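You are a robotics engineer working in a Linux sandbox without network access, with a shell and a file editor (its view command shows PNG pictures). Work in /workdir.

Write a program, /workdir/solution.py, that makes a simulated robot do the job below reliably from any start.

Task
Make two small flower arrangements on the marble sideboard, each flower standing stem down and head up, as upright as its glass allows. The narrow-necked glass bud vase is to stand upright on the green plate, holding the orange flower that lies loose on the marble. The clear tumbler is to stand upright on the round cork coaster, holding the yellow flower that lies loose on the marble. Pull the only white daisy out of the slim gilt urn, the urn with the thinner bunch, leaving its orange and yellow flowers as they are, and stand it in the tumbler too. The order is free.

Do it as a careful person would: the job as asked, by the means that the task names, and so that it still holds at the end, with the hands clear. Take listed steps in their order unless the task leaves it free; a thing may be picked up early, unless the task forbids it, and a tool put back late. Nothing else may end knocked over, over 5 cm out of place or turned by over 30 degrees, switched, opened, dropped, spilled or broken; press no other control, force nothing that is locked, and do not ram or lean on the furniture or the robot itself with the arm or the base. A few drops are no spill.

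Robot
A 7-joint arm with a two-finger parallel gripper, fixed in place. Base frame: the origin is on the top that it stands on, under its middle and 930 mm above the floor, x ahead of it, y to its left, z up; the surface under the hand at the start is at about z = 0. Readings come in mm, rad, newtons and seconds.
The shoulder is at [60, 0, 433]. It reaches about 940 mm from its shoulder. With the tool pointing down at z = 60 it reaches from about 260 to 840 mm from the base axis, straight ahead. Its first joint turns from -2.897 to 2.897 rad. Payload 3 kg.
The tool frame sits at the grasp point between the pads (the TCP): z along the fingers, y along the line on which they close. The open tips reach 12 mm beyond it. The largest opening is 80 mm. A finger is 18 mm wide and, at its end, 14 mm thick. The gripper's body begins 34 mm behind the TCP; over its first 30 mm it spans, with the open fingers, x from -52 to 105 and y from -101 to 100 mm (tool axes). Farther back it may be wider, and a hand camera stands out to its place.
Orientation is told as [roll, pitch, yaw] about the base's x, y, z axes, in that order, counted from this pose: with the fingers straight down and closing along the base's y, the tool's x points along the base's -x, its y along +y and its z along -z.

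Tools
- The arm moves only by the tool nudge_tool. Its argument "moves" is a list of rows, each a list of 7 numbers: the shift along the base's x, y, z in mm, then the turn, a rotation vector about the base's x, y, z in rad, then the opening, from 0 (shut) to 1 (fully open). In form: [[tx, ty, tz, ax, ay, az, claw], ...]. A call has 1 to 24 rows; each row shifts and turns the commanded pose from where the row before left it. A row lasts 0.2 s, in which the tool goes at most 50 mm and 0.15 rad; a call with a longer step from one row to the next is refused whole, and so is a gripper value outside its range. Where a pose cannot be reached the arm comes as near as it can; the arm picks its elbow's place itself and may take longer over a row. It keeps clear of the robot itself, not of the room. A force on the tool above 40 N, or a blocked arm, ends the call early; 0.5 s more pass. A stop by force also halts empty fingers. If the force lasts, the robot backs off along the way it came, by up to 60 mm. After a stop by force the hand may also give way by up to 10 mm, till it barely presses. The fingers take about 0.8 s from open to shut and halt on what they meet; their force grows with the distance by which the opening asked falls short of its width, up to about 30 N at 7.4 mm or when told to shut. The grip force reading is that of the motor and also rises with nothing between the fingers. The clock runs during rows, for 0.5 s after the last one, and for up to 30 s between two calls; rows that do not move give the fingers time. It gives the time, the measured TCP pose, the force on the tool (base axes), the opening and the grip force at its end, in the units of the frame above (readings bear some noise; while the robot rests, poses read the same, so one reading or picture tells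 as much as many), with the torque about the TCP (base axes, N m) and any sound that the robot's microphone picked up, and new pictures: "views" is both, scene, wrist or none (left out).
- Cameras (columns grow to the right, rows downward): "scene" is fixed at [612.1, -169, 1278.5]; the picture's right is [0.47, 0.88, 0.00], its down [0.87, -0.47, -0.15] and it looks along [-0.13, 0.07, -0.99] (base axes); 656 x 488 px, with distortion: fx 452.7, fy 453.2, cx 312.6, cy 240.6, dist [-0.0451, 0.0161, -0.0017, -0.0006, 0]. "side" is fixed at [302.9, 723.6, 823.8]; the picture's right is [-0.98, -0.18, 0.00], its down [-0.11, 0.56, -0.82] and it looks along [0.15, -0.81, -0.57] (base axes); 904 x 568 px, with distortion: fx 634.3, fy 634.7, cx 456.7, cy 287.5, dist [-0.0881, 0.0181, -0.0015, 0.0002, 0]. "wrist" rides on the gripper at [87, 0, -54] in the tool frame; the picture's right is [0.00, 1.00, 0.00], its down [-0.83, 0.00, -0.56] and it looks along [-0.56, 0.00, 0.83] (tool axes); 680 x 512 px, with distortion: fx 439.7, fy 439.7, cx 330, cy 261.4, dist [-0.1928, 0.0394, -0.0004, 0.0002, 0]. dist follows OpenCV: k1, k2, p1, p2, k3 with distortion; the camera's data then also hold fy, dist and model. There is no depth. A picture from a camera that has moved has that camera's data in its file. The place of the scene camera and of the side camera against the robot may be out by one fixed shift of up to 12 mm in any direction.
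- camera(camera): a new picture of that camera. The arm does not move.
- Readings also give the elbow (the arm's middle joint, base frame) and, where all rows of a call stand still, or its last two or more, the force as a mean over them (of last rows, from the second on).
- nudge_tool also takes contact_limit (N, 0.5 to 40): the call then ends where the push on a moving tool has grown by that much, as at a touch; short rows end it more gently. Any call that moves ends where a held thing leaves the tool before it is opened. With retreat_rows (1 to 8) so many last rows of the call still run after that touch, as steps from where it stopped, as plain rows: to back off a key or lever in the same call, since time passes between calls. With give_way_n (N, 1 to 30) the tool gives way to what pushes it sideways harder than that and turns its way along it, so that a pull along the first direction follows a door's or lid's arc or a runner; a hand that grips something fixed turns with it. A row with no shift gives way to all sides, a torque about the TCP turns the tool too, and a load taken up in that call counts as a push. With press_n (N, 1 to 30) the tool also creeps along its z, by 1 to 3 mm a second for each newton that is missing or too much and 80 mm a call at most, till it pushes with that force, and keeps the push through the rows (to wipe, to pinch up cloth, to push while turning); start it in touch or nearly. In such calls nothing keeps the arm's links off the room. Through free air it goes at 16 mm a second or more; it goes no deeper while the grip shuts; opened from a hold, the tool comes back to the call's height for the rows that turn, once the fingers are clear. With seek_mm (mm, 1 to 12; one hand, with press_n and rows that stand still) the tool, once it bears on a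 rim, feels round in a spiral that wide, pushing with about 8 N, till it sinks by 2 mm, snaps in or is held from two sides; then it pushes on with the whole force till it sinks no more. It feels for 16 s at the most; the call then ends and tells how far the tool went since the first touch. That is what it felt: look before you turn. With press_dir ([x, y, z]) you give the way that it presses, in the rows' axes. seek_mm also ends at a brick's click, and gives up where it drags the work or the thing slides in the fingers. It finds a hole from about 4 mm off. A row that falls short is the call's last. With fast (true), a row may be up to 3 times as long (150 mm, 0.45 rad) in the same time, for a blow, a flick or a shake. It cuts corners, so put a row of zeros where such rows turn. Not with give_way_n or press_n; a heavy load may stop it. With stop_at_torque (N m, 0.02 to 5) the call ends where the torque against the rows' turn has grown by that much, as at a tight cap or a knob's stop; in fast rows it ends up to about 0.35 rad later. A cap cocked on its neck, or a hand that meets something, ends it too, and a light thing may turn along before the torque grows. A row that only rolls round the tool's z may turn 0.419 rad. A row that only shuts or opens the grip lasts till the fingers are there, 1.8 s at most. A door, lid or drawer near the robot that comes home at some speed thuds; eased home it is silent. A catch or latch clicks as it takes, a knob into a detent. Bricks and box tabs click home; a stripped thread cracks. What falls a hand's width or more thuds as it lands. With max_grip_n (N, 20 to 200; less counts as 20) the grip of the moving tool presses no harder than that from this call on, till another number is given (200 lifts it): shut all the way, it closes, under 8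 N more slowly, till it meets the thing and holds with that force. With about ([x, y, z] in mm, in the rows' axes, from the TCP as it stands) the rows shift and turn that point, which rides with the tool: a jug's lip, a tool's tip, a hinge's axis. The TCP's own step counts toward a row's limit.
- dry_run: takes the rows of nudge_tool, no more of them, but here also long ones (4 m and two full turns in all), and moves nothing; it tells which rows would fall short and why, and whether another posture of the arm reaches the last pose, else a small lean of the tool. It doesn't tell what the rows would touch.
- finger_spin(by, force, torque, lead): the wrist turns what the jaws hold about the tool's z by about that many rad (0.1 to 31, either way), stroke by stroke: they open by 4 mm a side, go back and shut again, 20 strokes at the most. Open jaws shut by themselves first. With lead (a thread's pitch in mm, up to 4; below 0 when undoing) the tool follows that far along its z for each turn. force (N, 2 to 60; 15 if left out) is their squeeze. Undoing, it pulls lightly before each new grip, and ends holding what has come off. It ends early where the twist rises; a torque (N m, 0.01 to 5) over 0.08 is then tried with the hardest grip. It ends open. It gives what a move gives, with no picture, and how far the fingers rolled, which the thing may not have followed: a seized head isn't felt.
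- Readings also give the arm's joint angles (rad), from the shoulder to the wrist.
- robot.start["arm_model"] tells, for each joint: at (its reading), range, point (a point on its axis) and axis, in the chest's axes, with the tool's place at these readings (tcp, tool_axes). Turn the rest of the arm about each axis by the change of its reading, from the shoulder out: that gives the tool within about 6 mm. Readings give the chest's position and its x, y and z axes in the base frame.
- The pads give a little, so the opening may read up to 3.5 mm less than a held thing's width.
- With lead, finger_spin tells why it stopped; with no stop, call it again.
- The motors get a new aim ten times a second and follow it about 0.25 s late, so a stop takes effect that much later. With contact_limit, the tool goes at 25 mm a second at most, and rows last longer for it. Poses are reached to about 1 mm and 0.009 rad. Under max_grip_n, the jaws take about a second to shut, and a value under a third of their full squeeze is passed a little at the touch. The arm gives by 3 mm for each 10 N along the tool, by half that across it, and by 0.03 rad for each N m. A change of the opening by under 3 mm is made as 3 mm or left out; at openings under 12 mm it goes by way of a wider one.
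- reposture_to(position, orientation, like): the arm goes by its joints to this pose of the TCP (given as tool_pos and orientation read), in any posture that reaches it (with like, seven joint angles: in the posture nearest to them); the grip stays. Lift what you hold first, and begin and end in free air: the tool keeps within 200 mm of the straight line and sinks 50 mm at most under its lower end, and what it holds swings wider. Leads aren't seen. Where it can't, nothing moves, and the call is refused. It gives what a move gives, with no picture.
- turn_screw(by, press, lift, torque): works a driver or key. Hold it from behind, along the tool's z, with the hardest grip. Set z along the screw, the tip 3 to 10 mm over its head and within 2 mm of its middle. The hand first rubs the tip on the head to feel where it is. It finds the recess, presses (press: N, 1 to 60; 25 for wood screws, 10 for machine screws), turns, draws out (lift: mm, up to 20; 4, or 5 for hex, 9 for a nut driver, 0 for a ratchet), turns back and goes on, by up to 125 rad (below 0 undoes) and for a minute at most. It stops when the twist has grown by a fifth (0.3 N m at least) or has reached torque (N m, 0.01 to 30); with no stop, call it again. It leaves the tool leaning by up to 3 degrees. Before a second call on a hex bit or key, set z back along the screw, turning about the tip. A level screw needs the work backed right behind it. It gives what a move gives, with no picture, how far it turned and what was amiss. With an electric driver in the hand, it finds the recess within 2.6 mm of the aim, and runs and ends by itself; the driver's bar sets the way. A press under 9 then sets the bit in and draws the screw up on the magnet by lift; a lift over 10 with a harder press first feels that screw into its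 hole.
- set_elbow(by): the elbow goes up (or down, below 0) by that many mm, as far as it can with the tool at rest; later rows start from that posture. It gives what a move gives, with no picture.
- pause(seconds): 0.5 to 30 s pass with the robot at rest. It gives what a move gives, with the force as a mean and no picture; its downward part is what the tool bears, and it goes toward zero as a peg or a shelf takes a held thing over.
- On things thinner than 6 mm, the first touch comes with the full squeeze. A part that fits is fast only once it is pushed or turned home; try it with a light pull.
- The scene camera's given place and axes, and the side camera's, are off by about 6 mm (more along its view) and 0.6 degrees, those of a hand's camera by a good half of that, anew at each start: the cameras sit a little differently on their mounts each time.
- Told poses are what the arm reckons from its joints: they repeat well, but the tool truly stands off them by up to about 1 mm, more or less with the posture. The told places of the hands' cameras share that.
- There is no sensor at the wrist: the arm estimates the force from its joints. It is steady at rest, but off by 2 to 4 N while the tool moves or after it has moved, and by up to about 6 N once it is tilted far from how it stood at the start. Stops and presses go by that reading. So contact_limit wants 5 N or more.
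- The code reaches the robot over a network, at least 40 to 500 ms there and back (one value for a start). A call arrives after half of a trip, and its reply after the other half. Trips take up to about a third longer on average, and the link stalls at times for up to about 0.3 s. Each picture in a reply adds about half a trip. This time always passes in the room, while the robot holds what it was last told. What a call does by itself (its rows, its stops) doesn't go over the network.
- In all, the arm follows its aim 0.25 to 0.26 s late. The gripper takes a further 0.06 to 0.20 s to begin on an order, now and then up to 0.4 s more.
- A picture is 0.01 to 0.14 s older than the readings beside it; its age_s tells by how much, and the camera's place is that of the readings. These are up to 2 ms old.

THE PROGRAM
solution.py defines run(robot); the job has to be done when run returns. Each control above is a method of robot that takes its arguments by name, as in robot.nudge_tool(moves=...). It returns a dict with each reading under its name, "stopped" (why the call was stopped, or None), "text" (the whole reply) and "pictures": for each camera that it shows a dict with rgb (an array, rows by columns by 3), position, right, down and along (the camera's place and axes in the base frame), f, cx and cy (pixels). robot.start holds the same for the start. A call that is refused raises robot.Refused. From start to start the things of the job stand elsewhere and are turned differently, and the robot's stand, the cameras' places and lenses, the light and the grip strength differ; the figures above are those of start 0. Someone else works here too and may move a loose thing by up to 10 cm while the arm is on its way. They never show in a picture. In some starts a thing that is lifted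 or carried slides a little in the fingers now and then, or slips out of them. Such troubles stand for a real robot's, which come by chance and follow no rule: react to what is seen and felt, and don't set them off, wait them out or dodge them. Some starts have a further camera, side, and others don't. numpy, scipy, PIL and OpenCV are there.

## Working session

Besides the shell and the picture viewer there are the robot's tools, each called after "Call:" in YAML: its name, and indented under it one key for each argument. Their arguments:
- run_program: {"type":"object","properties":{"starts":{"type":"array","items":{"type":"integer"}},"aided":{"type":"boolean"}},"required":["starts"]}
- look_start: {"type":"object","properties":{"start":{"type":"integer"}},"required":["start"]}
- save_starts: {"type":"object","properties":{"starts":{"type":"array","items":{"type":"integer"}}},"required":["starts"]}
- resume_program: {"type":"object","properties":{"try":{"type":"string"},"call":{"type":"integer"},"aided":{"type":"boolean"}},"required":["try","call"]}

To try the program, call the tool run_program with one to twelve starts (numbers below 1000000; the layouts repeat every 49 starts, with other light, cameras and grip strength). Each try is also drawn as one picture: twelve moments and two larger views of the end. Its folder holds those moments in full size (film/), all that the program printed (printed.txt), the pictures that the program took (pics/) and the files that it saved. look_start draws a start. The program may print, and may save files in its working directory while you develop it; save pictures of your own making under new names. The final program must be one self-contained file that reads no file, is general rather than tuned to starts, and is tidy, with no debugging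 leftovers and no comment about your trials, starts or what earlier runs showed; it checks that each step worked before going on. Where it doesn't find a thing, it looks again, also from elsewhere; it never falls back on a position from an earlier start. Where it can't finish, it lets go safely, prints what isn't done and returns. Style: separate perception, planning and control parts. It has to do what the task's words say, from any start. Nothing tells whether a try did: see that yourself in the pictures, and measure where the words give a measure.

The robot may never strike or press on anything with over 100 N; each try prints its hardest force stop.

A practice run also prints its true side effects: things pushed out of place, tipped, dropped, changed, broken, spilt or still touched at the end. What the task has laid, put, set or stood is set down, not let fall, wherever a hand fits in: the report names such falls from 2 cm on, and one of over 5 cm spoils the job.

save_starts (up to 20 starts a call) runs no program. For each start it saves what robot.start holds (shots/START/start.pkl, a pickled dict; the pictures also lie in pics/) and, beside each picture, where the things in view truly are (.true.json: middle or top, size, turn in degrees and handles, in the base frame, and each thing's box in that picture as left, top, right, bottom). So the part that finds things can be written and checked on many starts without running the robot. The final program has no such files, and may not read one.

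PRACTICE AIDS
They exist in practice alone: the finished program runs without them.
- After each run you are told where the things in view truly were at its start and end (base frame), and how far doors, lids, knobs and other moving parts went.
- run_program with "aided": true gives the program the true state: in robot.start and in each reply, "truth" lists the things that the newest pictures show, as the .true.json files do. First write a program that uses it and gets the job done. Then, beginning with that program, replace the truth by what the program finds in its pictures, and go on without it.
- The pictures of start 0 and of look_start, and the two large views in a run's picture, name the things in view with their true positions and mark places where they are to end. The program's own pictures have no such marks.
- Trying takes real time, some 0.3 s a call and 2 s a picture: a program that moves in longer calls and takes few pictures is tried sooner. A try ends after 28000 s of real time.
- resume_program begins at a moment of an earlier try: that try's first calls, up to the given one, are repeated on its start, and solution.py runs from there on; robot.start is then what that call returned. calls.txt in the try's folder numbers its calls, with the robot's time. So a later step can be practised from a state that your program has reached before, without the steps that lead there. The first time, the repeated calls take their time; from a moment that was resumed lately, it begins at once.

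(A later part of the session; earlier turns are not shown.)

```bash
cd /workdir; cat src/30_arm.py src/32_room.py src/34_search.py
```

```text
# =============================================================================
# Planning: the arm's kinematics
# =============================================================================

SHOULDER = np.array([60.0, 0.0, 433.0])
UPPER_ARM, ELBOW_OFFSET, FOREARM, WRIST_OFFSET, HAND_LENGTH = 316.0, 82.5, 384.0, 88.0, 207.0
JOINT_LOW = np.array([-2.862, -1.727, -2.862, 0.105, -2.862, -0.575, -3.647])
JOINT_HIGH = np.array([2.862, 1.727, 2.862, 3.036, 2.862, 3.124, 2.076])
QUARTER = np.array([[1.0, 0, 0], [0, 0, -1], [0, 1, 0]])
LINK_TWIST = [np.eye(3), QUARTER.T, QUARTER, QUARTER, QUARTER.T, QUARTER, QUARTER]
LINK_SHIFT = np.array([SHOULDER, [0, 0, 0], [0, -UPPER_ARM, 0], [ELBOW_OFFSET, 0, 0],
                       [-ELBOW_OFFSET, FOREARM, 0], [0, 0, 0], [WRIST_OFFSET, -HAND_LENGTH, 0]])
JOINT_SIGN = np.array([1, 1, 1, -1, 1, -1, 1.0])
JOINT_ZERO = np.array([0, 0, 0, 0, 0, np.pi, np.pi])


def about_z(angles):
    out = np.zeros(np.shape(angles) + (3, 3))
    out[..., 0, 0] = out[..., 1, 1] = np.cos(angles)
    out[..., 1, 0] = np.sin(angles)
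    out[..., 0, 1] = -out[..., 1, 0]
    out[..., 2, 2] = 1
    return out


def link_frames(joints):
    """Axes (n, 7, 3, 3) and origins (n, 7, 3) of the links; the last link is the tool."""
    spins = about_z(np.atleast_2d(joints) * JOINT_SIGN + JOINT_ZERO)
    axes, origins = np.empty_like(spins), np.empty(spins.shape[:3])
    frame, origin = np.eye(3), np.zeros(3)
    for k in range(7):
        origin = origin + frame @ LINK_SHIFT[k]
        frame = frame @ LINK_TWIST[k] @ spins[:, k]
        axes[:, k], origins[:, k] = frame, origin
    return axes, origins


def tool_pose(joints):
    axes, origins = link_frames(joints)
    return make_pose(axes[0, 6], origins[0, 6])


def joint_margin(joints):
    return np.minimum(joints - JOINT_LOW, JOINT_HIGH - joints).min(axis=-1)


def elbow_angle(span):
    """The fourth joint's angle that puts the wrist so far from the shoulder, and whether there is one."""
    upper, fore = np.hypot(UPPER_ARM, ELBOW_OFFSET), np.hypot(FOREARM, ELBOW_OFFSET)
    cos_bend = (span ** 2 - upper ** 2 - fore ** 2) / (2 * upper * fore)
    straight = np.arctan2(ELBOW_OFFSET, UPPER_ARM) + np.arctan2(ELBOW_OFFSET, FOREARM)
    return straight + np.arccos(np.clip(cos_bend, -1, 1)), np.abs(cos_bend) < 1


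def greatest_bend(pose):
    """The fourth joint's greatest angle at a tool pose: the less, the more stretched the arm."""
    x, y, z = to_local(pose, SHOULDER)
    return float(elbow_angle(np.hypot(np.hypot(x, y) - WRIST_OFFSET, z + HAND_LENGTH))[0])


def postures(pose, margin=0.1, step=0.12):
    """Joint angles (n, 7) that reach a tool pose, sampled over the last joint's range."""
    q7 = np.tile(np.arange(JOINT_LOW[6] + margin, JOINT_HIGH[6] - margin, step), 2)
    branch = np.repeat([1.0, -1.0], len(q7) // 2)
    frame6 = pose[:3, :3] @ about_z(-q7 - np.pi) @ QUARTER.T
    back = SHOULDER - (pose[:3, 3] - frame6 @ LINK_SHIFT[6])
    q4, within_reach = elbow_angle(np.linalg.norm(back, axis=1))
    vx = UPPER_ARM * np.sin(q4) + ELBOW_OFFSET * (1 - np.cos(q4))
    vy = -UPPER_ARM * np.cos(q4) - ELBOW_OFFSET * np.sin(q4) - FOREARM
    local = np.einsum('nij,ni->nj', frame6, back)
    sin5 = local[:, 2] / vx
    q5 = np.arctan2(sin5, branch * np.sqrt(np.maximum(1 - sin5 ** 2, 0)))
    spin6 = np.arctan2(vy, vx * np.cos(q5)) - np.arctan2(local[:, 1], local[:, 0])
    q6 = wrap(np.pi - spin6 - 1.3) + 1.3
    frame3 = frame6 @ about_z(-spin6) @ QUARTER.T @ about_z(-q5) @ QUARTER @ about_z(q4) @ QUARTER.T
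    q1 = np.arctan2(frame3[:, 1, 2], frame3[:, 0, 2])
    q2 = np.arccos(np.clip(frame3[:, 2, 2], -1, 1))
    q3 = np.arctan2(frame3[:, 2, 1], -frame3[:, 2, 0])
    exists = within_reach & (np.abs(sin5) < 1)
    forward = np.column_stack([q1, q2, q3, q4, q5, q6, q7])[exists]
    backward = np.column_stack([wrap(q1 + np.pi), -q2, wrap(q3 + np.pi), q4, q5, q6, q7])[exists]
    found = np.vstack([forward, backward])
    return found[joint_margin(found) > margin]


def jacobians(axes, origins):
    """How the tool moves (in m) and turns for each joint: (n, 6, 7)."""
    spin = axes[:, :, :, 2] * JOINT_SIGN[:, None]
    move = np.cross(spin, origins[:, 6:7] - origins) / 1000
    return np.concatenate([move, spin], axis=2).transpose(0, 2, 1)


def follow(joints, poses):
    """Postures (steps, n, 7) that follow tool poses with least joint motion, and the worst miss in mm."""
    joints = np.atleast_2d(joints).copy()
    track, worst = [], np.zeros(len(joints))
    for pose in poses:
        for attempt in range(4):
            axes, origins = link_frames(joints)
            twist = 0.5 * np.cross(axes[:, 6].transpose(0, 2, 1), pose[:3, :3].T).sum(1)
            error = np.hstack([(pose[:3, 3] - origins[:, 6]) / 1000, twist])
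            miss = np.linalg.norm(error * [1000, 1000, 1000, 200, 200, 200], axis=1)
            if attempt == 3 or miss.max() < 0.3:
                break
            jac = jacobians(axes, origins)
            gain = np.linalg.solve(jac @ jac.transpose(0, 2, 1) + 2e-4 * np.eye(6), error[:, :, None])
            joints = joints + np.clip((jac.transpose(0, 2, 1) @ gain)[:, :, 0], -0.3, 0.3)
        worst = np.maximum(worst, miss)
        track.append(joints)
    return np.array(track), worst


# =============================================================================
# Planning: clearance
# =============================================================================

# Balls that cover the arm: link, centre in the link's frame, radius.
ARM_BALLS = np.array([
    (0, 0, -65, 0, 66), (1, 0, 0, 65, 66), (1, 0, -60, 30, 66), (1, 0, -130, 0, 64), (1, 0, -190, 0, 62),
    (2, 0, 0, -80, 62), (2, 35, 25, -40, 62), (2, 82, 55, 0, 64),
    (3, 0, 0, 55, 64), (3, -40, 45, 25, 62), (3, -82, 100, 0, 62),
    (4, 0, 0, -235, 62), (4, 0, 30, -190, 56), (4, 0, 65, -145, 44), (4, 0, 85, -100, 38), (4, 0, 88, -55, 40),
    (4, 0, 80, 0, 58), (4, 0, 35, 0, 54),
    (5, 0, 0, 5, 54), (5, 45, 12, 0, 54), (5, 88, 38, 0, 52), (5, 88, -15, 0, 50)], float)
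ARM_LINKS = ARM_BALLS[:, 0].astype(int)
TRUNK_BALLS, LIMB_BALLS, WRIST_BALLS = slice(0, 5), slice(0, 16), slice(13, None)

# Balls that cover the gripper's body and its camera, in the tool frame.
PALM_BALLS = np.array(
    [(0, y, -52, 21) for y in np.linspace(-84, 84, 7)] + [(0, y, -84, 28) for y in np.linspace(-78, 78, 5)]
    + [(-36, 0, -60, 27), (92, 0, -65, 22), (56, 0, -82, 13), (0, 0, -135, 48), (0, -62, -128, 32), (0, 75, -112, 22)])
FULL_OPENING = 80.0
PAD_MIDDLE = 3.0    # the middle of the pads lies this far beyond the TCP
NO_LOAD = np.zeros((0, 4))

# The robot's own stand, foot and camera pole.
STAND_MIDDLE, STAND_HALF = np.array([-22.0, 42.0, 0.0]), np.array([175.0, 175.0, 102.0])
POLE_AT, POLE_RADIUS = np.array([-150.0, 170.0]), 30.0
FOOT_BALLS = np.array([(25, 0, 150, 115), (60, 0, 240, 70), (60, 0, 310, 68), (60, 0, 380, 66)], float)
CEILING = 1120.0


class Hand:
    """The gripper at some opening, with what it holds, as balls in the tool frame."""

    def __init__(self, opening=FULL_OPENING, load=NO_LOAD, near_top=False):
        half = opening / 2
        fingers = [(0, side * (half + 7), 3, 11.5) for side in (1, -1)]
        fingers += [(0, side * (half + 15), -18, 15) for side in (1, -1)]
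        self.balls = np.vstack([PALM_BALLS, fingers, load])
        self.top_slack = np.zeros(len(self.balls))
        self.top_slack[len(PALM_BALLS):] = 25.0 if near_top else 0.0


class Room:
    """What the arm must keep off: rings about upright axes, rods, the marble and the wall."""

    def __init__(self, rings=(), rods=(), wall=None):
        self.rings = np.array(rings, np.float32).reshape(-1, 7)   # x, y, inner, outer, low, high, rounding
        self.rods = np.array(rods, np.float32).reshape(-1, 7)     # one end, other end, radius
        self.wall = wall                                          # normal into the room, offset

    def distance(self, points):
        """From points to the nearest thing that stands on the marble or behind it."""
        points = np.asarray(points, np.float32)
        x, y, z = (points[..., k, None] for k in range(3))
        nearest = CEILING - points[..., 2]
        if self.wall is not None:
            nearest = np.minimum(nearest, points @ self.wall[0] - self.wall[1])
        if len(self.rings):
            cx, cy, inner, outer, low, high, rounding = self.rings.T
            out = np.sqrt((x - cx) ** 2 + (y - cy) ** 2)
            side = np.maximum(np.where(inner > 0, inner, -outer) - out, out - outer)
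            over = np.maximum(low - z, z - high)
            gap = np.sqrt(np.maximum(side, 0) ** 2 + np.maximum(over, 0) ** 2) + np.minimum(np.maximum(side, over), 0)
            nearest = np.minimum(nearest, (gap - rounding).min(axis=-1))
        if len(self.rods):
            ax, ay, az, bx, by, bz, radius = self.rods.T
            x, y, z, bx, by, bz = x - ax, y - ay, z - az, bx - ax, by - ay, bz - az
            part = np.clip((x * bx + y * by + z * bz) / (bx * bx + by * by + bz * bz + 1e-6), 0, 1)
            gap = np.sqrt((x - part * bx) ** 2 + (y - part * by) ** 2 + (z - part * bz) ** 2)
            nearest = np.minimum(nearest, (gap - radius).min(axis=-1))
        return nearest


def stand_distance(points):
    beyond = np.abs(points - STAND_MIDDLE) - STAND_HALF
    box = np.linalg.norm(np.maximum(beyond, 0), axis=-1) + np.minimum(beyond.max(-1), 0)
    return np.minimum(box, np.linalg.norm(points[..., :2] - POLE_AT, axis=-1) - POLE_RADIUS)


def ball_gap(centres, radii, other_centres, other_radii):
    """The least gap between two sets of balls, for each of n postures."""
    squared = ((centres ** 2).sum(-1)[:, :, None] + (other_centres ** 2).sum(-1)[:, None, :]
               - 2 * centres @ other_centres.transpose(0, 2, 1))
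    return (np.sqrt(np.maximum(squared, 0)) - radii[:, None] - other_radii).min(axis=(1, 2))


def hand_clearance(centres, room, hand):
    free = np.minimum(np.minimum(room.distance(centres), stand_distance(centres)), centres[..., 2] + hand.top_slack)
    return (free - hand.balls[:, 3]).min(axis=-1)


def ball_centres(joints, hand):
    """Where the balls of the arm and those of the hand are, for each posture."""
    axes, origins = link_frames(joints)
    arm = origins[:, ARM_LINKS] + np.einsum('nkij,kj->nki', axes[:, ARM_LINKS], ARM_BALLS[:, 1:4])
    return arm, origins[:, 6:7] + hand.balls[:, :3] @ axes[:, 6].transpose(0, 2, 1)


def clearance(joints, room, hand):
    """The free space in mm round the arm and round the hand, for each posture."""
    arm, tool = ball_centres(joints, hand)
    radii, foot = ARM_BALLS[:, 4], FOOT_BALLS[None, :, :3]
    arm_free = (np.minimum(np.minimum(room.distance(arm), stand_distance(arm)), arm[..., 2]) - radii).min(axis=1)
    arm_free = np.minimum.reduce([
        arm_free, ball_gap(arm[:, WRIST_BALLS], radii[WRIST_BALLS], arm[:, TRUNK_BALLS], radii[TRUNK_BALLS]),
        ball_gap(arm[:, WRIST_BALLS], radii[WRIST_BALLS], foot, FOOT_BALLS[:, 3])])
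    hand_free = np.minimum.reduce([
        hand_clearance(tool, room, hand), ball_gap(tool, hand.balls[:, 3], foot, FOOT_BALLS[:, 3]),
        ball_gap(tool, hand.balls[:, 3], arm[:, LIMB_BALLS], radii[LIMB_BALLS] - 12)])
    return arm_free, hand_free


def robot_outline(joints, opening):
    """Convex bodies that cover what a camera may see of the robot."""
    fingers = [(0, side * (opening / 2 + out), z, radius) for side in (1, -1)
               for out, z, radius in ((6, 5, 12), (7, -5, 13), (14, -16, 15), (22, -27, 16))]
    hand = Hand(opening)
    hand.balls = np.vstack([PALM_BALLS, fingers])
    arm, tool = ball_centres(joints, hand)
    balls = np.vstack([np.column_stack([arm[0], ARM_BALLS[:, 4] + 8]), np.column_stack([tool[0], hand.balls[:, 3]]), FOOT_BALLS])
    stand = STAND_MIDDLE + (STAND_HALF + 8) * [(x, y, z) for x in np.linspace(-1, 1, 5) for y in np.linspace(-1, 1, 5) for z in (0, 1)]
    return [ball_points(ball[:3], ball[3]) for ball in balls] + [stand]


def urn_outlines(layout):
    return [np.vstack([ball_points(centre, rounding) for z in (low, high) for centre in circle_points(place + UP * z, outer, 16)])
            for urn, place in layout.urns.items() for _, outer, low, high, rounding in urn.rings]


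def room_of(layout, without=()):
    """The obstacles of a layout, but for the named things."""
    rings, rods = [], []
    for thing, place in [*layout.urns.items(), *layout.places.items()]:
        if thing not in without:
            rings += [(place[0], place[1], inner, outer, low + place[2], high + place[2], rounding)
                      for inner, outer, low, high, rounding in thing.rings]
    for kind, flower in layout.flowers.items():
        if kind not in without:
            knee = flower.at(kind.knee)
            rods += [(*flower.tip, *knee, STEM_RADIUS), (*knee, *flower.head, STEM_RADIUS),
                     (*flower.head, *flower.head, HEAD_RADIUS - 5)]
    wall = layout.marble and (layout.marble.outward, layout.marble.back + MIRROR_FRAME)
    return Room(rings, rods, wall)


def glass_load(glass, foot, pose):
    """Balls, in the frame of a tool pose, that cover a glass with its foot at some place."""
    if glass is VASE:
        balls = [(foot + UP * z, r) for z, r in ((55, 36), (100, 18))]
        balls += [(p, 14) for p in circle_points(foot + UP * 13, 22, 6)]
    else:
        balls = [(p, 19) for z in (18, 72) for p in circle_points(foot + UP * z, 23, 7)]
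    return np.array([(*to_local(pose, centre), radius) for centre, radius in balls])


def flower_load(held, beyond=0.0):
    """Balls that cover a flower given in the tool frame, from some distance along its stem on."""
    stem = held.at(np.arange(beyond + 3, held.kind.hold - 10, 14.0))
    return np.vstack([np.column_stack([stem, np.full(len(stem), 3.0)]), [*held.head, HEAD_RADIUS - 8]])


# =============================================================================
# Planning: choosing a posture and a way to it
# =============================================================================

@dataclass
class Leg:
    """A straight move of the tool to a pose."""
    pose: np.ndarray
    room: Room
    hand: Hand


@dataclass
class Manoeuvre:
    """Straight moves that begin at the first leg's pose; cost tells how unwelcome it is."""
    legs: list
    cost: float = 0.0
    note: object = None
    joints: np.ndarray = None       # the posture to begin in, once chosen
    last_joints: np.ndarray = None

    @property
    def poses(self):
        return [leg.pose for leg in self.legs]


LEAST_ARM_GAP, LEAST_HAND_GAP, LEAST_JOINT_MARGIN, LEAST_BEND = 12.0, 3.0, 0.08, 0.68
GOOD_ENOUGH = 0.2
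JOINT_WEIGHT = np.array([1.0, 1.0, 0.8, 0.8, 0.5, 0.5, 0.3])


def tightness(gap, wanted, least):
    """A cost that grows as a gap falls below the wanted one, and is infinite below the least."""
    return np.where(gap < least, np.inf, (np.maximum(wanted - gap, 0) / (wanted - least)) ** 2)


def hand_cost(gap):
    return 4 * tightness(gap, 30.0, LEAST_HAND_GAP)


def stretch_cost(bend):
    return 3 * tightness(bend, 1.1, LEAST_BEND)


def posture_cost(track, room, hand):
    """The worst costs along a track (steps, n, 7): of the arm, the hand, the joints' ends and the stretch."""
    arm_gap, hand_gap = (gap.reshape(track.shape[:2]).min(0) for gap in clearance(track.reshape(-1, 7), room, hand))
    return np.array([4 * tightness(arm_gap, 55.0, LEAST_ARM_GAP), hand_cost(hand_gap),
                     3 * tightness(joint_margin(track).min(0), 0.4, LEAST_JOINT_MARGIN),
                     stretch_cost(track[..., 3].min(0))])


def rehearse(legs, joints, budget):
    """The cost of the legs from each of some postures, and the postures at their end.

    A posture is given up as soon as it costs more than its budget.
    """
    worst = posture_cost(joints[None], legs[0].room, legs[0].hand)
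    last = joints.copy()
    for before, leg in zip(legs, legs[1:]):
        alive = np.flatnonzero(worst.sum(0) < budget)
        if not len(alive):
            break
        track, miss = follow(last[alive], poses_between(before.pose, leg.pose, 25.0, 0.15))
        worst[:, alive] = np.maximum(worst[:, alive], posture_cost(track, leg.room, leg.hand))
        worst[0, alive[miss > 1.5]] = np.inf
        last[alive] = track[-1]
    return np.where(worst.sum(0) < budget, worst.sum(0), np.inf), last


def least_cost(manoeuvre):
    """A lower bound on a manoeuvre's cost, from the poses of the hand alone."""
    cost = manoeuvre.cost + float(stretch_cost(min(greatest_bend(pose) for pose in manoeuvre.poses)))
    if not np.isfinite(cost):
        return cost
    gap = min(hand_clearance(to_base(leg.pose, leg.hand.balls[:, :3]), leg.room, leg.hand) for leg in manoeuvre.legs)
    return cost + float(hand_cost(gap))


def ranked(manoeuvres, now, count=1, stay=False):
    """The cheapest manoeuvres that the arm can do, each with its posture; with stay, from the posture now.

    The search ends when no manoeuvre that is left can be markedly cheaper.
    """
    queue = [(m.cost, False, k) for k, m in enumerate(manoeuvres)]
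    heapq.heapify(queue)
    best = []
    while queue:
        bound, bounded, k = heapq.heappop(queue)
        limit = best[count - 1].cost if len(best) >= count else np.inf
        if not bound < limit - GOOD_ENOUGH:
            break
        option = manoeuvres[k]
        if not bounded:
            heapq.heappush(queue, (least_cost(option), True, k))
            continue
        joints = now[None] if stay else postures(option.legs[0].pose)
        if not len(joints):
            continue
        cost = option.cost + 0.25 * np.linalg.norm((joints - now) * JOINT_WEIGHT, axis=1)
        cost += 0 if stay else 0.1 * joints[:, 2] ** 2
        effort, last = rehearse(option.legs, joints, limit - cost)
        pick = int(np.argmin(cost + effort))
        if np.isfinite(effort[pick]):
            best.append(Manoeuvre(option.legs, (cost + effort)[pick], option.note, joints[pick], last[pick]))
            best.sort(key=lambda m: m.cost)
    return best[:count]


def cheapest(manoeuvres, now, stay=False):
    return next(iter(ranked(manoeuvres, now, 1, stay)), None)


def best_with_sequel(options, sequel_of, fair_cost=1.0):
    """Of some ranked manoeuvres, the one that costs least together with what has to follow it."""
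    best, least = None, np.inf
    for option in options:
        if option.cost + fair_cost >= least:
            break
        sequel = sequel_of(option)
        if sequel is not None and option.cost + sequel.cost < least:
            best, least = option, option.cost + sequel.cost
    return best


class Transit:
    """Finds a free way between two postures, as a list of postures joined by straight joint motions.

    The way keeps three gaps: to the room, to the marble's top, and to its front edge from within.
    """

    EASE = np.array([30.0, 150.0, 100.0])   # near its ends a way may be as tight as they are

    def __init__(self, start, goal, room, hand, marble, wanted):
        self.ends, self.room, self.hand, self.marble = np.array([start, goal]), room, hand, marble
        self.wanted, self.end_gaps = np.array(wanted), self.gaps(self.ends)
        self.random = np.random.default_rng(1)

    def gaps(self, joints):
        arm_gap, hand_gap = clearance(joints, self.room, self.hand)
        tool = ball_centres(joints, self.hand)[1]
        height = (tool[..., 2] - self.hand.balls[:, 3]).min(axis=1)
        within = self.marble.front - tool[:, -1] @ self.marble.outward if self.marble else np.full(len(joints), 1e3)
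        return np.column_stack([np.minimum(arm_gap - 10, hand_gap), height, within])

    def free(self, joints):
        away = np.linalg.norm((joints[:, None] - self.ends) * JOINT_WEIGHT, axis=2)[..., None]
        needed = np.minimum(self.wanted, (self.end_gaps - 1.5 + self.EASE * away).min(axis=1))
        return (self.gaps(joints) >= needed).all(axis=1)

    def reach(self, a, b):
        """How far the straight way from a to b is free: the posture there, and whether it is b."""
        count = int(np.linalg.norm((b - a) * JOINT_WEIGHT) / 0.03) + 2
        steps = np.linspace(a, b, count)
        blocked = np.flatnonzero(~self.free(steps))
        return (b, True) if not len(blocked) else (steps[max(blocked[0] - 2, 0)], False)

    def grow(self, tree, target):
        nodes, parents = tree
        near = int(np.argmin((((np.array(nodes) - target) * JOINT_WEIGHT) ** 2).sum(1)))
        node, arrived = self.reach(nodes[near], target)
        if arrived or norm(node - nodes[near]) > 0.04:
            nodes.append(node)
            parents.append(near)
            return node, arrived
        return None, False

    def sample(self, tree):
        if self.random.random() < 0.5:
            around = tree[0][self.random.integers(len(tree[0]))]
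        else:
            around = self.ends[0] + self.random.random() * (self.ends[1] - self.ends[0])
        spread = self.random.choice([0.15, 0.3, 0.6])
        return np.clip(around + self.random.normal(size=7) * spread / JOINT_WEIGHT, JOINT_LOW + 0.15, JOINT_HIGH - 0.15)

    def shorten(self, path):
        for _ in range(60):
            if len(path) == 2:
                break
            i, j = sorted(self.random.choice(len(path) - 1, 2, replace=False))
            a = path[i] + self.random.random() * (path[i + 1] - path[i])
            b = path[j] + self.random.random() * (path[j + 1] - path[j])
            if self.reach(a, b)[1]:
                path = path[:i + 1] + [a, b] + path[j + 1:]
        short, i = [path[0]], 0
        while i < len(path) - 1:
            i = next((j for j in range(len(path) - 1, i + 1, -1) if self.reach(path[i], path[j])[1]), i + 1)
            short.append(path[i])
        return short

    def find(self, tries):
        if self.reach(*self.ends)[1]:
            return list(self.ends)
        trees = [([end], [-1]) for end in self.ends]
        for k in range(tries):
            node, _ = self.grow(trees[k % 2], self.sample(trees[k % 2]))
            if node is not None and self.grow(trees[1 - k % 2], node)[1]:
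                halves = []
                for nodes, parents in trees:
                    half, index = [], len(nodes) - 1
                    while index >= 0:
                        half.append(nodes[index])
                        index = parents[index]
                    halves.append(half)
                return self.shorten(halves[0][::-1] + halves[1][1:])
        return None


def find_way(start, goal, room, hand, marble=None):
    """A way with as wide a berth as can be had; given the marble, it keeps the hand above it if it can."""
    for wanted, tries in (((35, 175, 40), 400), ((20, 100, 20), 600), ((20, 0, -np.inf), 600), ((8, 0, -np.inf), 1500)):
        way = Transit(start, goal, room, hand, marble, wanted).find(tries)
        if way is not None:
            return way
    return None


def short_hops(way):
    """Splits a way into hops in which the tool stays near a straight line."""
    hops = []
    for a, b in zip(way, way[1:]):
        count = int(np.ceil(max(np.abs((b - a) * JOINT_WEIGHT).max() / 0.6, 1e-6)))
        hops += list(np.linspace(a, b, count + 1)[1:])
    return hops
```

```bash
cd /workdir; cat src/36_moves.py src/40_control.py; cat x/job0.py; cat x/job1.py
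```

```text
# =============================================================================
# Planning: where to look from
# =============================================================================

CAMERA_AT, CAMERA_ALONG = np.array([86.7, 0.0, -53.7]), unit([-0.562, 0.0, 0.827])
AROUND = np.radians(np.arange(0, 360, 15))
SIGHT_PAST_FINGERS, SIGHT_PAST_BLOOM = 0.12, 0.33    # how far above the picture's middle to aim


def camera_pose(eye, along, right, raised=SIGHT_PAST_FINGERS):
    """The tool pose that puts the wrist camera at a point, sighting along a direction."""
    sideways = np.array([0.0, 1.0, 0.0])
    axes = tool_axes(along, right) @ tool_axes(turn(sideways, raised) @ CAMERA_ALONG, sideways).T
    return make_pose(axes, eye - axes @ CAMERA_AT)


def lookout_poses():
    """Poses high and close to the robot's own axis, from which it sees all that it can reach."""
    return [camera_pose(heading(azimuth) * 270 + UP * 800, leaning(azimuth, 0.42), heading(azimuth), 0.15)
            for azimuth in (-0.8, 0.0, 0.8)]


def look_options(layout, target, distance, hand, tilts, ignore=(), unlike=(), raised=SIGHT_PAST_FINGERS):
    """Poses from which the wrist camera sees a target with bare marble behind it.

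    Sights like those of some earlier views are avoided; things to ignore may be in the way of the sight.
    """
    room, sight_room = room_of(layout), room_of(layout, [*ignore, PLATE, COASTER])
    options = []
    for tilt, tilt_cost in tilts:
        for azimuth in AROUND[::2] if tilt else AROUND[:1]:
            along = leaning(azimuth, tilt)
            eye, ground = target - along * distance, target + along * target[2] / np.cos(tilt)
            line = np.linspace(eye, ground, 30)
            gap = min(sight_room.distance(line).min(), stand_distance(line).min() + 20)
            cost = tilt_cost + 3 * np.clip(1 - gap / 60, 0, 2) ** 2 + 3 * (not layout.marble.holds(ground, 30))
            cost += sum(8 * max(1 - angle_between(along, target - view.eye) / 0.7, 0) for view in unlike)
            for roll in AROUND[::3]:
                right = turn(along, roll) @ heading(azimuth + np.pi / 2)
                pose = camera_pose(eye, along, right, raised)
                same_roll = sum(0.5 * (1 + right @ view.axes[:, 0]) for view in unlike[-2:])
                options.append(Manoeuvre([Leg(pose, room, hand)], cost + same_roll + 0.3 * (1 + pose[2, 2])))
    return options


# =============================================================================
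# Planning: moving a glass
# =============================================================================

APPROACH_OPENING = {VASE: 64.0, TUMBLER: 36.0}
SPINS = np.radians([0, 25, -25, 50, -50, 80, -80, 110, -110, 145, -145])


def glass_grips(glass, foot):
    """Tool poses, with costs, that hold the vase by its neck or the tumbler by its wall.

    The hand tilts so that its camera keeps looking down on the rim.
    """
    for azimuth in AROUND:
        for tilt in np.radians([0, 15, 25, 35, 45, 55] + [68, 80] * (glass is VASE)):
            axes = tool_axes(leaning(azimuth, tilt), heading(azimuth - np.pi / 2))
            cost = 1.2 * (tilt - 0.2) ** 2
            if glass is VASE:
                yield make_pose(axes, foot + UP * (glass.height - 20) - axes[:, 2] * PAD_MIDDLE), cost
                continue
            for outward in (axes[:, 1], -axes[:, 1]):
                on_wall = turn(np.cross(UP, outward), TUMBLER_TAPER) @ axes
                wall = foot + outward * (glass.radius - 1.8) + UP * (glass.height - 12)
                yield make_pose(on_wall, wall - on_wall[:, 2] * PAD_MIDDLE), cost


def glass_approach(glass, grip):
    """The two poses by which the open hand comes to a grip, and leaves it."""
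    if glass is VASE:
        return shifted(grip, -grip[:3, 2] * 50 + UP * 20), shifted(grip, -grip[:3, 2] * 25)
    return shifted(grip, -grip[:3, 2] * 30 + UP * 40), shifted(grip, UP * 30)


def glass_picks(layout, glass, goal):
    """Legs: before the glass, just before it, at it, lifted."""
    foot, room = layout.places[glass], room_of(layout, [glass])
    whole_room, open_hand = room_of(layout), Hand(APPROACH_OPENING[glass])
    options = []
    for grip, cost in glass_grips(glass, foot):
        far, near = glass_approach(glass, grip)
        full_hand = Hand(20.0, glass_load(glass, foot, grip), near_top=True)
        at_goal = min(0.15 * spin ** 2 + stretch_cost(greatest_bend(carried(grip, foot, goal, spin))) for spin in SPINS)
        legs = [Leg(far, whole_room, open_hand), Leg(near, room, open_hand), Leg(grip, room, open_hand),
                Leg(shifted(grip, UP * 20), room, full_hand)]
        options.append(Manoeuvre(legs, cost + at_goal / 2))
    return options


def carried(pose, foot, place, spin):
    """The tool's pose once the foot of the glass that it holds is at a place, spun about the upright."""
    return shifted(turned_about(pose, about_z(spin), foot), place - foot)


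def glass_carries(layout, glass, pose, foot, goal):
    """Ways to carry a held glass upright to a goal, no higher than need be.

    The last four legs: over the goal, set down, and two by which the open hand leaves.
    """
    load = glass_load(glass, foot, pose)
    carrying, setting, leaving = Hand(20.0, load, near_top=True), Hand(20.0), Hand(APPROACH_OPENING[glass])
    room, low_room = room_of(layout, [glass]), room_of(layout, [glass, PLATE, COASTER])
    across = unit(np.cross(goal - foot, UP))
    options = []
    for spin in SPINS:
        down = carried(pose, foot, goal, spin)
        far, near = glass_approach(glass, down)
        ending = [Leg(down, room, setting), Leg(near, room, leaving), Leg(far, room, leaving)]
        if not np.isfinite(least_cost(Manoeuvre(ending))):
            continue
        for height in (40.0, 80.0, 125.0, 185.0):
            for detour in (0, 70, -70, 140, -140):
                start, end = at_height(foot, height), at_height(goal, height)
                middle = (start + end) / 2 + across * detour
                route = [start, (start + middle) / 2, middle, (middle + end) / 2, end]
                legs = [Leg(carried(pose, foot, place, spin * k / 4), low_room, carrying) for k, place in enumerate(route)]
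                cost = 0.15 * spin ** 2 + (height - 40) / 25 + abs(detour) / 150 + 5 * (not layout.marble.holds(middle, 60))
                options.append(Manoeuvre([Leg(pose, low_room, setting)] + legs + ending, cost))
    return options


def plan_glass_pick(layout, glass, goal, now):
    """The pick from which a glass can best be carried to a goal."""
    def carry(pick):
        lifted_foot = layout.places[glass] + pick.poses[3][:3, 3] - pick.poses[2][:3, 3]
        return cheapest(glass_carries(layout, glass, pick.poses[3], lifted_foot, goal), pick.last_joints, stay=True)
    return best_with_sequel(ranked(glass_picks(layout, glass, goal), now, 16), carry)


# =============================================================================
# Planning: moving a flower
# =============================================================================

STEM_OPENING, HEAD_OPENING = 32.0, 64.0
DAISY_HOLD_IN_URN = 218.0

# How far from the tumbler's axis a stem stands at the floor and at the rim. A flower stays up only
# with its tip near the wall that it rests on, and the daisy only with its bend turned inward.
TUMBLER_STANCE = {YELLOW: (27.5, 34.3), DAISY: (19.5, 34.3)}
SPLAY = 0.1     # extra lean on the way down, which keeps two heads apart


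@dataclass
class Stance:
    """A flower as it is to stand, and the way from its glass's axis to the wall that it rests on."""
    flower: Flower
    out: np.ndarray
    cost: float = 0.0


def stem_grip(flower, distance, axes):
    return make_pose(axes, flower.at(distance) - axes[:, 2] * PAD_MIDDLE)


def stem_picks(layout, flower):
    """Picks of a flower that lies, or leans in a glass, with the camera on the side of its head.

    Legs: before the stem, at it, and two by which the flower comes free.
    """
    glass, stem = layout.holder_of(flower), flower.upper_axis
    room, hand = room_of(layout, [flower.kind]), Hand(STEM_OPENING, near_top=glass is None)
    square = tool_axes(-np.cross(stem, np.cross(UP, stem)), np.cross(stem, UP))
    rolls = np.radians([0, 12, -12, 24, -24]) if glass is None else wrap(AROUND)
    options = []
    for pitch in np.radians([0, 10, -10, 20]):
        for roll in rolls:
            for nearer in (0.0, 10.0):
                axes = turn(stem, roll) @ turn(square[:, 1], -pitch) @ square
                grip = stem_grip(flower, flower.kind.hold - nearer, axes)
                full = Hand(5.0, flower_load(flower.in_frame(grip)), near_top=True)
                if glass is None:
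                    half_way, free = UP * 35, UP * 70
                else:
                    half_way = flower.axis * (glass.height - glass.floor - 12) / flower.axis[2] + UP * 3
                    free = half_way + UP * 45
                legs = [Leg(shifted(grip, -axes[:, 2] * 70), room, hand), Leg(grip, room, hand),
                        Leg(shifted(grip, half_way), room, hand), Leg(shifted(grip, free), room, full)]
                cost = 12 * pitch ** 2 + (8 if glass is None else 1) * roll ** 2 + nearer / 10
                options.append(Manoeuvre(legs, cost))
    return options


def urn_picks(layout, daisy):
    """Picks of the daisy's stem from over the middle of the bunch, with the camera on top.

    Legs: before the stem, at it, drawn out of the holder, above the bunch.
    """
    room, hand = room_of(layout, [DAISY]), Hand(STEM_OPENING)
    options = []
    for aside in np.radians([0, 8, -8, 16, -16, 25, -25]):
        azimuth = bearing(daisy.frame[:3, 0]) + aside
        for pitch in np.radians([30, 34, 38, 42]):
            along = leaning(azimuth, np.pi / 2 - pitch)
            grip = stem_grip(daisy, DAISY_HOLD_IN_URN, tool_axes(along, np.cross(along, daisy.upper_axis)))
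            lifts = [HOLDER_TOP - HOLDER_FLOOR + 15, BUNCH_TOP - HOLDER_FLOOR + 25]
            poses = [shifted(grip, -heading(azimuth) * 35 + UP * 14), grip] + [shifted(grip, UP * lift) for lift in lifts]
            options.append(Manoeuvre([Leg(pose, room, hand) for pose in poses], 3 * aside ** 2 + 6 * (pitch - np.radians(30))))
    return options


def stances(layout, held):
    """The ways in which a held flower may stand in its glass; the first one leans away from the hand."""
    kind, glass = held.kind, GLASS_FOR[held.kind]
    floor = layout.places[glass] + UP * glass.floor
    if glass is VASE:
        return [Stance(Flower.pointing(kind, floor, UP, heading(azimuth)), np.zeros(3)) for azimuth in AROUND]
    others = [f for f in layout.flowers.values() if f.kind is not kind and layout.holder_of(f) is glass]
    at_floor, at_rim = TUMBLER_STANCE[kind]
    fingers = 0.0 if kind.bend else bearing(held.frame[2, :2])
    found = []
    for azimuth in AROUND:
        out = heading(azimuth)
        axis = unit(out * (at_rim - at_floor) + UP * (glass.height - glass.floor - 2))
        crowding = sum(1.5 * (np.pi - angle_between(out, at_height(f.at(f.kind.knee) - floor, 0))) ** 2 for f in others)
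        for spin in [np.pi] if kind.bend else AROUND[::3]:
            flower = Flower.pointing(kind, floor + out * at_floor, axis, heading(azimuth + spin - fingers))
            found.append(Stance(flower, out, crowding + (0 if others else 1.2 * (1 - np.cos(spin)))))
    return found


def insertion(layout, held, stance, rooms=None):
    """Legs: the tip above the glass, low in it, at its place, and two by which the open hand leaves."""
    kind, glass, flower, out = held.kind, GLASS_FOR[held.kind], stance.flower, stance.out
    room, open_room = rooms or insertion_rooms(layout, kind)
    down = flower.frame @ np.linalg.inv(held.frame)
    rim = flower.at(glass.height - glass.floor)
    low = shifted(turned_about(down, turn(np.cross(UP, out), SPLAY), rim), UP * 14 - out * 6)
    back = -unit(at_height(down[:3, 2], 0))
    full, upper = Hand(5.0, flower_load(held), True), Hand(5.0, flower_load(held, kind.hold))
    legs = [Leg(shifted(low, UP * (glass.height - glass.floor + 10)), open_room, full), Leg(low, open_room, full),
            Leg(down, room, upper), Leg(shifted(down, back * 55), room, Hand(STEM_OPENING)),
            Leg(shifted(down, back * 75 + UP * 130), room, Hand(HEAD_OPENING))]
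    return Manoeuvre(legs, stance.cost, stance)


def insertion_rooms(layout, kind):
    return room_of(layout, [kind]), room_of(layout, [kind, GLASS_FOR[kind], PLATE, COASTER])


def plan_insertion(layout, held, now):
    rooms = insertion_rooms(layout, held.kind)
    return cheapest([insertion(layout, held, stance, rooms) for stance in stances(layout, held)], now)


# =============================================================================
# Control: the robot's calls
# =============================================================================

TOUCH_FORCE, BUMP_FORCE = 6.0, 9.0


class Setback(Exception):
    """A step did not go as planned."""


class Arm:
    """Moves the tool and keeps the newest readings."""

    def __init__(self, robot):
        self.robot = robot
        self.reading = robot.start
        self.asked_opening = FULL_OPENING

    @property
    def pose(self):
        axes = Rotation.from_euler('xyz', self.reading['orientation']).as_matrix() @ TOOL_DOWN
        return make_pose(axes, self.reading['tool_pos'])

    @property
    def joints(self):
        return np.array(self.reading['joint angles'], float)

    @property
    def opening(self):
        return float(self.reading['opening'])

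    def send(self, steps, **limits):
        """Runs steps (shift and turn) as rows, and tells why they stopped early, if they did."""
        rows = [[float(v) for v in step] + [self.asked_opening / FULL_OPENING] for step in steps]
        for first in range(0, len(rows), 24):
            self.reading = self.robot.nudge_tool(moves=rows[first:first + 24], views='none', **limits)
            if self.reading['stopped']:
                return self.reading['stopped']
        return None

    def glide(self, poses, step=25.0, contact=None):
        """Moves straight from pose to pose; with contact, a push of so many newtons ends the move."""
        steps, before = [], self.pose
        for goal in poses:
            for pose in poses_between(before, goal, step, min(step / 250, 0.14)):
                steps.append([*(pose[:3, 3] - before[:3, 3]), *rotvec(pose[:3, :3] @ before[:3, :3].T)])
                before = pose
        return self.send(steps, **({} if contact is None else {'contact_limit': contact}))

    def move(self, poses, step=25.0, contact=None):
        """Like glide, where nothing should end the move early."""
        stop = self.glide(poses, step, contact)
        if stop:
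            raise Setback(f'a move ended early ({stop})')

    def touch(self, pose):
        """Moves towards a pose till something is met, and tells how far short of it that was."""
        stop = self.glide([pose], 2.5, TOUCH_FORCE)
        return norm(pose[:3, 3] - self.pose[:3, 3]) if stop else None

    def set_opening(self, opening):
        if opening != self.asked_opening:
            self.asked_opening = opening
            self.send(np.zeros((3, 6)))

    def hop(self, joints):
        pose = tool_pose(joints)
        angles = Rotation.from_matrix(pose[:3, :3] @ TOOL_DOWN).as_euler('xyz')
        try:
            self.reading = self.robot.reposture_to(position=pose[:3, 3].tolist(), orientation=angles.tolist(),
                                                   like=joints.tolist())
        except self.robot.Refused:
            return self.glide([tool_pose(q) for q in np.linspace(self.joints, joints, 7)[1:]], 40.0)
        return self.reading['stopped']

    def travel(self, way):
        for joints in short_hops(way):
            stop = self.hop(joints)
            if stop:
                raise Setback(f'a move ended early ({stop})')

    def picture(self, camera):
        return self.robot.camera(camera=camera)['pictures'][camera]


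import pickle,time
np.set_printoptions(precision=1,suppress=True,linewidth=200)
NAMES={'bud vase':VASE,'tumbler':TUMBLER,'side plate':PLATE,'coaster':COASTER}
def things_of(r):
    t=r['truth']
    return t['things'] if isinstance(t,dict) else t
class Job:
    def __init__(s,robot):
        s.robot=robot; s.arm=Arm(robot); s.log=[]; s.true={}; s.spares=None; s.held=None; s.load=NO_LOAD; s.held_thing=None
        s.note(things_of(robot.start))
        d=s.true['silk daisy']; a=np.radians(d['yaw']-180 if d['yaw']>0 else d['yaw']+180); a=np.round(a/(np.pi/4))*np.pi/4
        s.F=F=make_pose(turn(UP,a),[*d['centre'][:2],0]); tb=lambda p:to_base(F,p); out=F[:3,1]
        s.layout=L=Layout(Marble(out,tb([0,-300,0])@out,tb([0,392,0])@out))
        L.urns={SLIM_URN:tb([38,-28,0]),FULL_URN:tb([884,88,0])}
        L.flowers[DAISY]=Flower.pointing(DAISY,tb([25,-20,184]),unit(F[:3,:3]@[-.013,.01,1]),F[:3,:3]@heading(np.radians(142)))
        s.spares={YELLOW:dict(centre=tb([122,219,13])),ORANGE:dict(centre=tb([242,219,13]))}; s.done=set()
        s.note(things_of(robot.start))
    def note(s,things):
        sp=[t for t in things if t['name']=='spare silk marigold']
        for t in things:
            if t['name'] in NAMES and ('centre' in t if NAMES[t['name']] in SUPPORT else True) or (t['name']=='silk daisy' and (s.spares is not None or np.hypot(*t['centre'][:2])<450) and t['size'][2]>265 and t['size'][0]==51):
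                s.change(t['name'],t)
        if s.spares:
            for t in sp:
                k=s.held_thing if (s.held_thing in s.spares and norm(np.array(t['centre'])-s.arm.pose[:3,3])<75) else min([k for k in s.spares if k is not s.held_thing or len(sp)==2],key=lambda k:norm(np.array(t['centre'])-s.spares[k]['centre']))
                s.spares[k]=t; s.change(k.name,t)
    def change(s,name,t):
        old=s.true.get(name); s.true[name]=t
        c=lambda t:np.array(t.get('centre',t.get('top')))
        mine=s.held_thing is not None and (NAMES.get(name) is s.held_thing or name==s.held_thing.name or (name=='silk daisy' and s.held_thing is DAISY))
        if mine: print(f'      in hand {name}: {to_local(s.arm.pose,c(t))} tilt {t.get("tilt")} at {c(t)}')
        elif old is not None and (level_gap(c(old),c(t))>2.5 or abs(c(old)[2]-c(t)[2])>4.5): print(f'      CHANGED {name}: {c(old)} -> {c(t)} tilt {t.get("tilt")} yaw {old["yaw"]} -> {t["yaw"]}')
    def shot(s,label,camera='wrist'):
        r=s.robot.camera(camera=camera); p=r['pictures'][camera]; a=s.arm.reading
        print(f"[{label}] t {a['time_s']:.0f} pos {s.arm.pose[:3,3]} open {a['opening']} Fz {a['ft_force'][2]}")
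        s.note(things_of(r))
        s.log.append(dict(label=label,camera=camera,position=list(p['position']),pose=s.arm.pose,opening=s.arm.opening,true=dict(s.true),F=s.F,held=None if s.held is None else s.held.frame))
        return View(p)
    def refresh(s):
        L=s.layout
        for n,k in NAMES.items():
            t=s.true[n]; c=np.array(t.get('centre',t.get('top')),float)
            L.places[k]=at_height(c,0 if k not in SUPPORT else L.ground(c))
            if t.get('tilt',0)>30: print('TOPPLED',n); raise StopIteration
        for k,t in s.spares.items():
            if t.get('tilt',0)>70 and k is not s.held_thing:
                ax=unit(heading(np.radians(t['yaw']-90))*224+UP*20)
                L.flowers[k]=Flower.pointing(k,at_height(np.array(t['centre'])-ax*114.5,2.5),ax,-UP)
    def hand(s): return Hand(max(s.arm.asked_opening,5),s.load)
    def go_to(s,m):
        if m is None: raise Setback('no plan')
        room=room_of(s.layout,[s.held_thing])
        way=find_way(s.arm.joints,m.joints,room,s.hand(),s.layout.marble if s.held_thing else None)
        if way is None: raise Setback('no way')
        s.arm.travel(way)
        d=np.abs(s.arm.joints-m.joints).max()
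        if d>0.15: print('   posture off',round(d,2))
    def look(s,label,target,distance,tilts,ignore=(),unlike=()):
        s.go_to(cheapest(look_options(s.layout,target,distance,s.hand(),tilts,ignore,unlike),s.arm.joints))
        return s.shot(label)
    def survey(s):
        room=room_of(s.layout)
        for k,pose in enumerate(lookout_poses()):
            s.go_to(cheapest([Manoeuvre([Leg(pose,room,s.hand())])],s.arm.joints))
            s.shot(f'lookout{k}')
            if k==0: s.shot(f'scene{k}','scene')
        s.refresh()
    def move_glass(s,glass):
        L,arm=s.layout,s.arm; sup=SUPPORT[glass]; g=glass.name
        goal=L.places[sup]+UP*sup.floor; foot=L.places[glass]
        pick=plan_glass_pick(L,glass,goal,arm.joints)
        arm.set_opening(APPROACH_OPENING[glass]); s.go_to(pick)
        for k in (0,1):
            arm.move([pick.poses[k]],15); s.shot(f'{g} approach{k}'); s.refresh()
            if level_gap(L.places[glass],foot)>6: raise Setback('glass moved')
        arm.move([pick.poses[2]],5,BUMP_FORCE)
        arm.set_opening(0); s.held_thing=glass; grip=arm.pose; s.shot(f'{g} shut')
        if arm.opening<3: raise Setback('missed')
        arm.move([pick.poses[3]],8); s.shot(f'{g} lifted')
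        for attempt in range(3):
            pose=arm.pose; f=to_base(pose,to_local(grip,foot))
            carry=cheapest(glass_carries(L,glass,pose,f,goal),arm.joints,stay=True)
            if carry is None: raise Setback('no carry')
            arm.move(carry.poses[1:-3],20); s.shot(f'{g} over'); s.refresh()
            new=L.places[sup]+UP*sup.floor
            if level_gap(new,goal)<4: break
            goal=new
        down=carry.poses[-3]
        short=arm.touch(shifted(down,-UP*6)); print('   touch',short); s.shot(f'{g} down')
        s.held_thing=None; arm.set_opening(APPROACH_OPENING[glass])
        arm.move(carry.poses[-2:],10); s.shot(f'{g} left'); s.refresh()
    def measure_glass(s,glass):
        views=[]
        for k in range(2):
            views.append(s.look(f'{glass.name} look{k}',s.layout.places[glass]+UP*glass.height,250 if len(s.done)==0 or glass is VASE else 330,[(0.3,0),(0.55,0.3),(0.8,1)],[glass,SWAY],views))
        s.refresh()
    def move_flower(s,kind):
        L,arm=s.layout,s.arm; glass=GLASS_FOR[kind]; n=kind.name
        arm.set_opening(STEM_OPENING); s.measure_glass(glass)
        f=L.flowers[kind]; views=[]
        if kind is DAISY:
            for k,tilts in enumerate(([(0.3,0),(0.55,0.3)],[(1.0,0),(0.8,0.5)])): views.append(s.look(f'{n} look{k}',f.head,230,tilts,[kind,SLIM_URN],views))
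        else: s.look(f'{n} look',f.at(125),330,[(0,0),(0.3,0.2),(0.6,1)],[kind])
        s.refresh(); f=L.flowers[kind]
        pick=cheapest(urn_picks(L,f) if kind is DAISY else stem_picks(L,f),arm.joints)
        s.go_to(pick); s.shot(f'{n} approach'); s.refresh()
        if norm(L.flowers[kind].tip-f.tip)>4: raise Setback('flower moved')
        arm.move([pick.poses[1]],5,BUMP_FORCE); s.shot(f'{n} at')
        arm.set_opening(0); s.held_thing=kind; s.held=held0=f.in_frame(arm.pose); s.load=flower_load(s.held); s.shot(f'{n} shut')
        name='silk daisy' if kind is DAISY else n
        cen=lambda: to_local(arm.pose,s.true[name]['centre'])-[0,0,3]
        c0=cen()
        def update():
            c=cen(); ang=np.arctan2(c[0],c[2])-np.arctan2(c0[0],c0[2]); ds=norm(c[[0,2]])-norm(c0[[0,2]])
            h=held0.moved(make_pose(np.eye(3),-held0.upper_axis*ds)); M=turned_about(np.eye(4),turn([0,1,0],wrap(ang)),np.array([0,0,3.]))
            print(f'      slide {ds:.1f} turn {np.degrees(wrap(ang)):.1f}')
            if abs(ds)>1.5 or abs(wrap(ang))>0.025: s.held=h.moved(M)
        arm.move(pick.poses[2:3],6); arm.move(pick.poses[3:],15); s.shot(f'{n} lifted'); update()
        L.places.pop(SWAY,None) if glass is TUMBLER else 0
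        ins=plan_insertion(L,s.held,arm.joints) or (L.places.pop(SWAY,None) is not None and plan_insertion(L,s.held,arm.joints)) or None; s.go_to(ins); s.shot(f'{n} above'); update(); s.refresh()
        ins=insertion(L,s.held,ins.note)
        arm.move(ins.poses[:2],5,BUMP_FORCE); s.shot(f'{n} low'); update()
        ins=insertion(L,s.held,ins.note)
        arm.move([shifted(ins.poses[2],UP*4)],4,BUMP_FORCE)
        short=arm.touch(shifted(ins.poses[2],-UP*6)); print('   touch',short); s.shot(f'{n} down'); update()
        arm.set_opening(STEM_OPENING); s.held_thing=s.held=None; s.load=NO_LOAD; L.flowers[kind]=ins.note.flower
        arm.move(ins.poses[3:4],8); s.shot(f'{n} left'); print('   STANCE',n,s.true[name]['tilt'])
        arm.set_opening(HEAD_OPENING); arm.move(ins.poses[4:],15)
        s.done.add(kind)
        if glass is TUMBLER: L.places[SWAY]=L.places[glass]
        views=[]
        for k in range(2): views.append(s.look(f'{n} check{k}',L.places[glass]+UP*150,390,[(0.8,0),(0.6,0.5),(1.0,0.5)],[glass,SWAY,*GLASS_FOR],views))
        print('   STANCE',{k:s.true[k]['tilt'] for k in ('silk daisy','yellow flower','orange flower')})
        if max(s.true[k]['tilt'] for k in ('silk daisy','yellow flower'))<20: L.places.pop(SWAY,None)
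    def run(s):
        s.survey()
        steps=[(s.move_glass,VASE),(s.move_glass,TUMBLER),(s.move_flower,YELLOW),(s.move_flower,DAISY),(s.move_flower,ORANGE)]
        for step,what in steps:
            for attempt in range(3):
                try: step(what); break
                except Setback as e:
                    print('SETBACK',what.name,e,'|',s.arm.reading['text'][-300:]); was=s.held_thing
                    s.shot('setback'); s.shot('setback scene','scene'); s.held_thing=s.held=None; s.load=NO_LOAD
                    s.arm.set_opening(40); s.arm.glide([shifted(s.arm.pose,UP*70)],10,9); s.survey()
                    if was in GLASS_FOR: break
        s.survey()
        print('END',{k:s.true[k]['tilt'] for k in ('silk daisy','yellow flower','orange flower')})
def run(robot):
    j=Job(robot)
    try: j.run()
    except StopIteration: pass
    finally: pickle.dump(j.log,open('log.pkl','wb'))
import pickle
def run(robot):
    arm=Arm(robot); log=[]
    def shot(label,camera):
        r=robot.camera(camera=camera)
        log.append(dict(label=label,camera=camera,pose=arm.pose,opening=arm.opening,joints=arm.joints))
    room=Room(rings=[(0,0,260,1500,0,450,20),(0,0,490,1500,0,1500,20)])
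    here=arm.pose[:3,3]
    arm.move([make_pose(arm.pose[:3,:3],heading(bearing(here))*330+UP*680)],40)
    for k,pose in enumerate(lookout_poses()):
        m=cheapest([Manoeuvre([Leg(pose,room,Hand())])],arm.joints)
        way=find_way(arm.joints,m.joints,room,Hand())
        arm.travel(way); shot(f'lookout{k}','wrist')
        if k!=1: shot(f'scene{k}','scene')
    pickle.dump(log,open('log.pkl','wb'))
```

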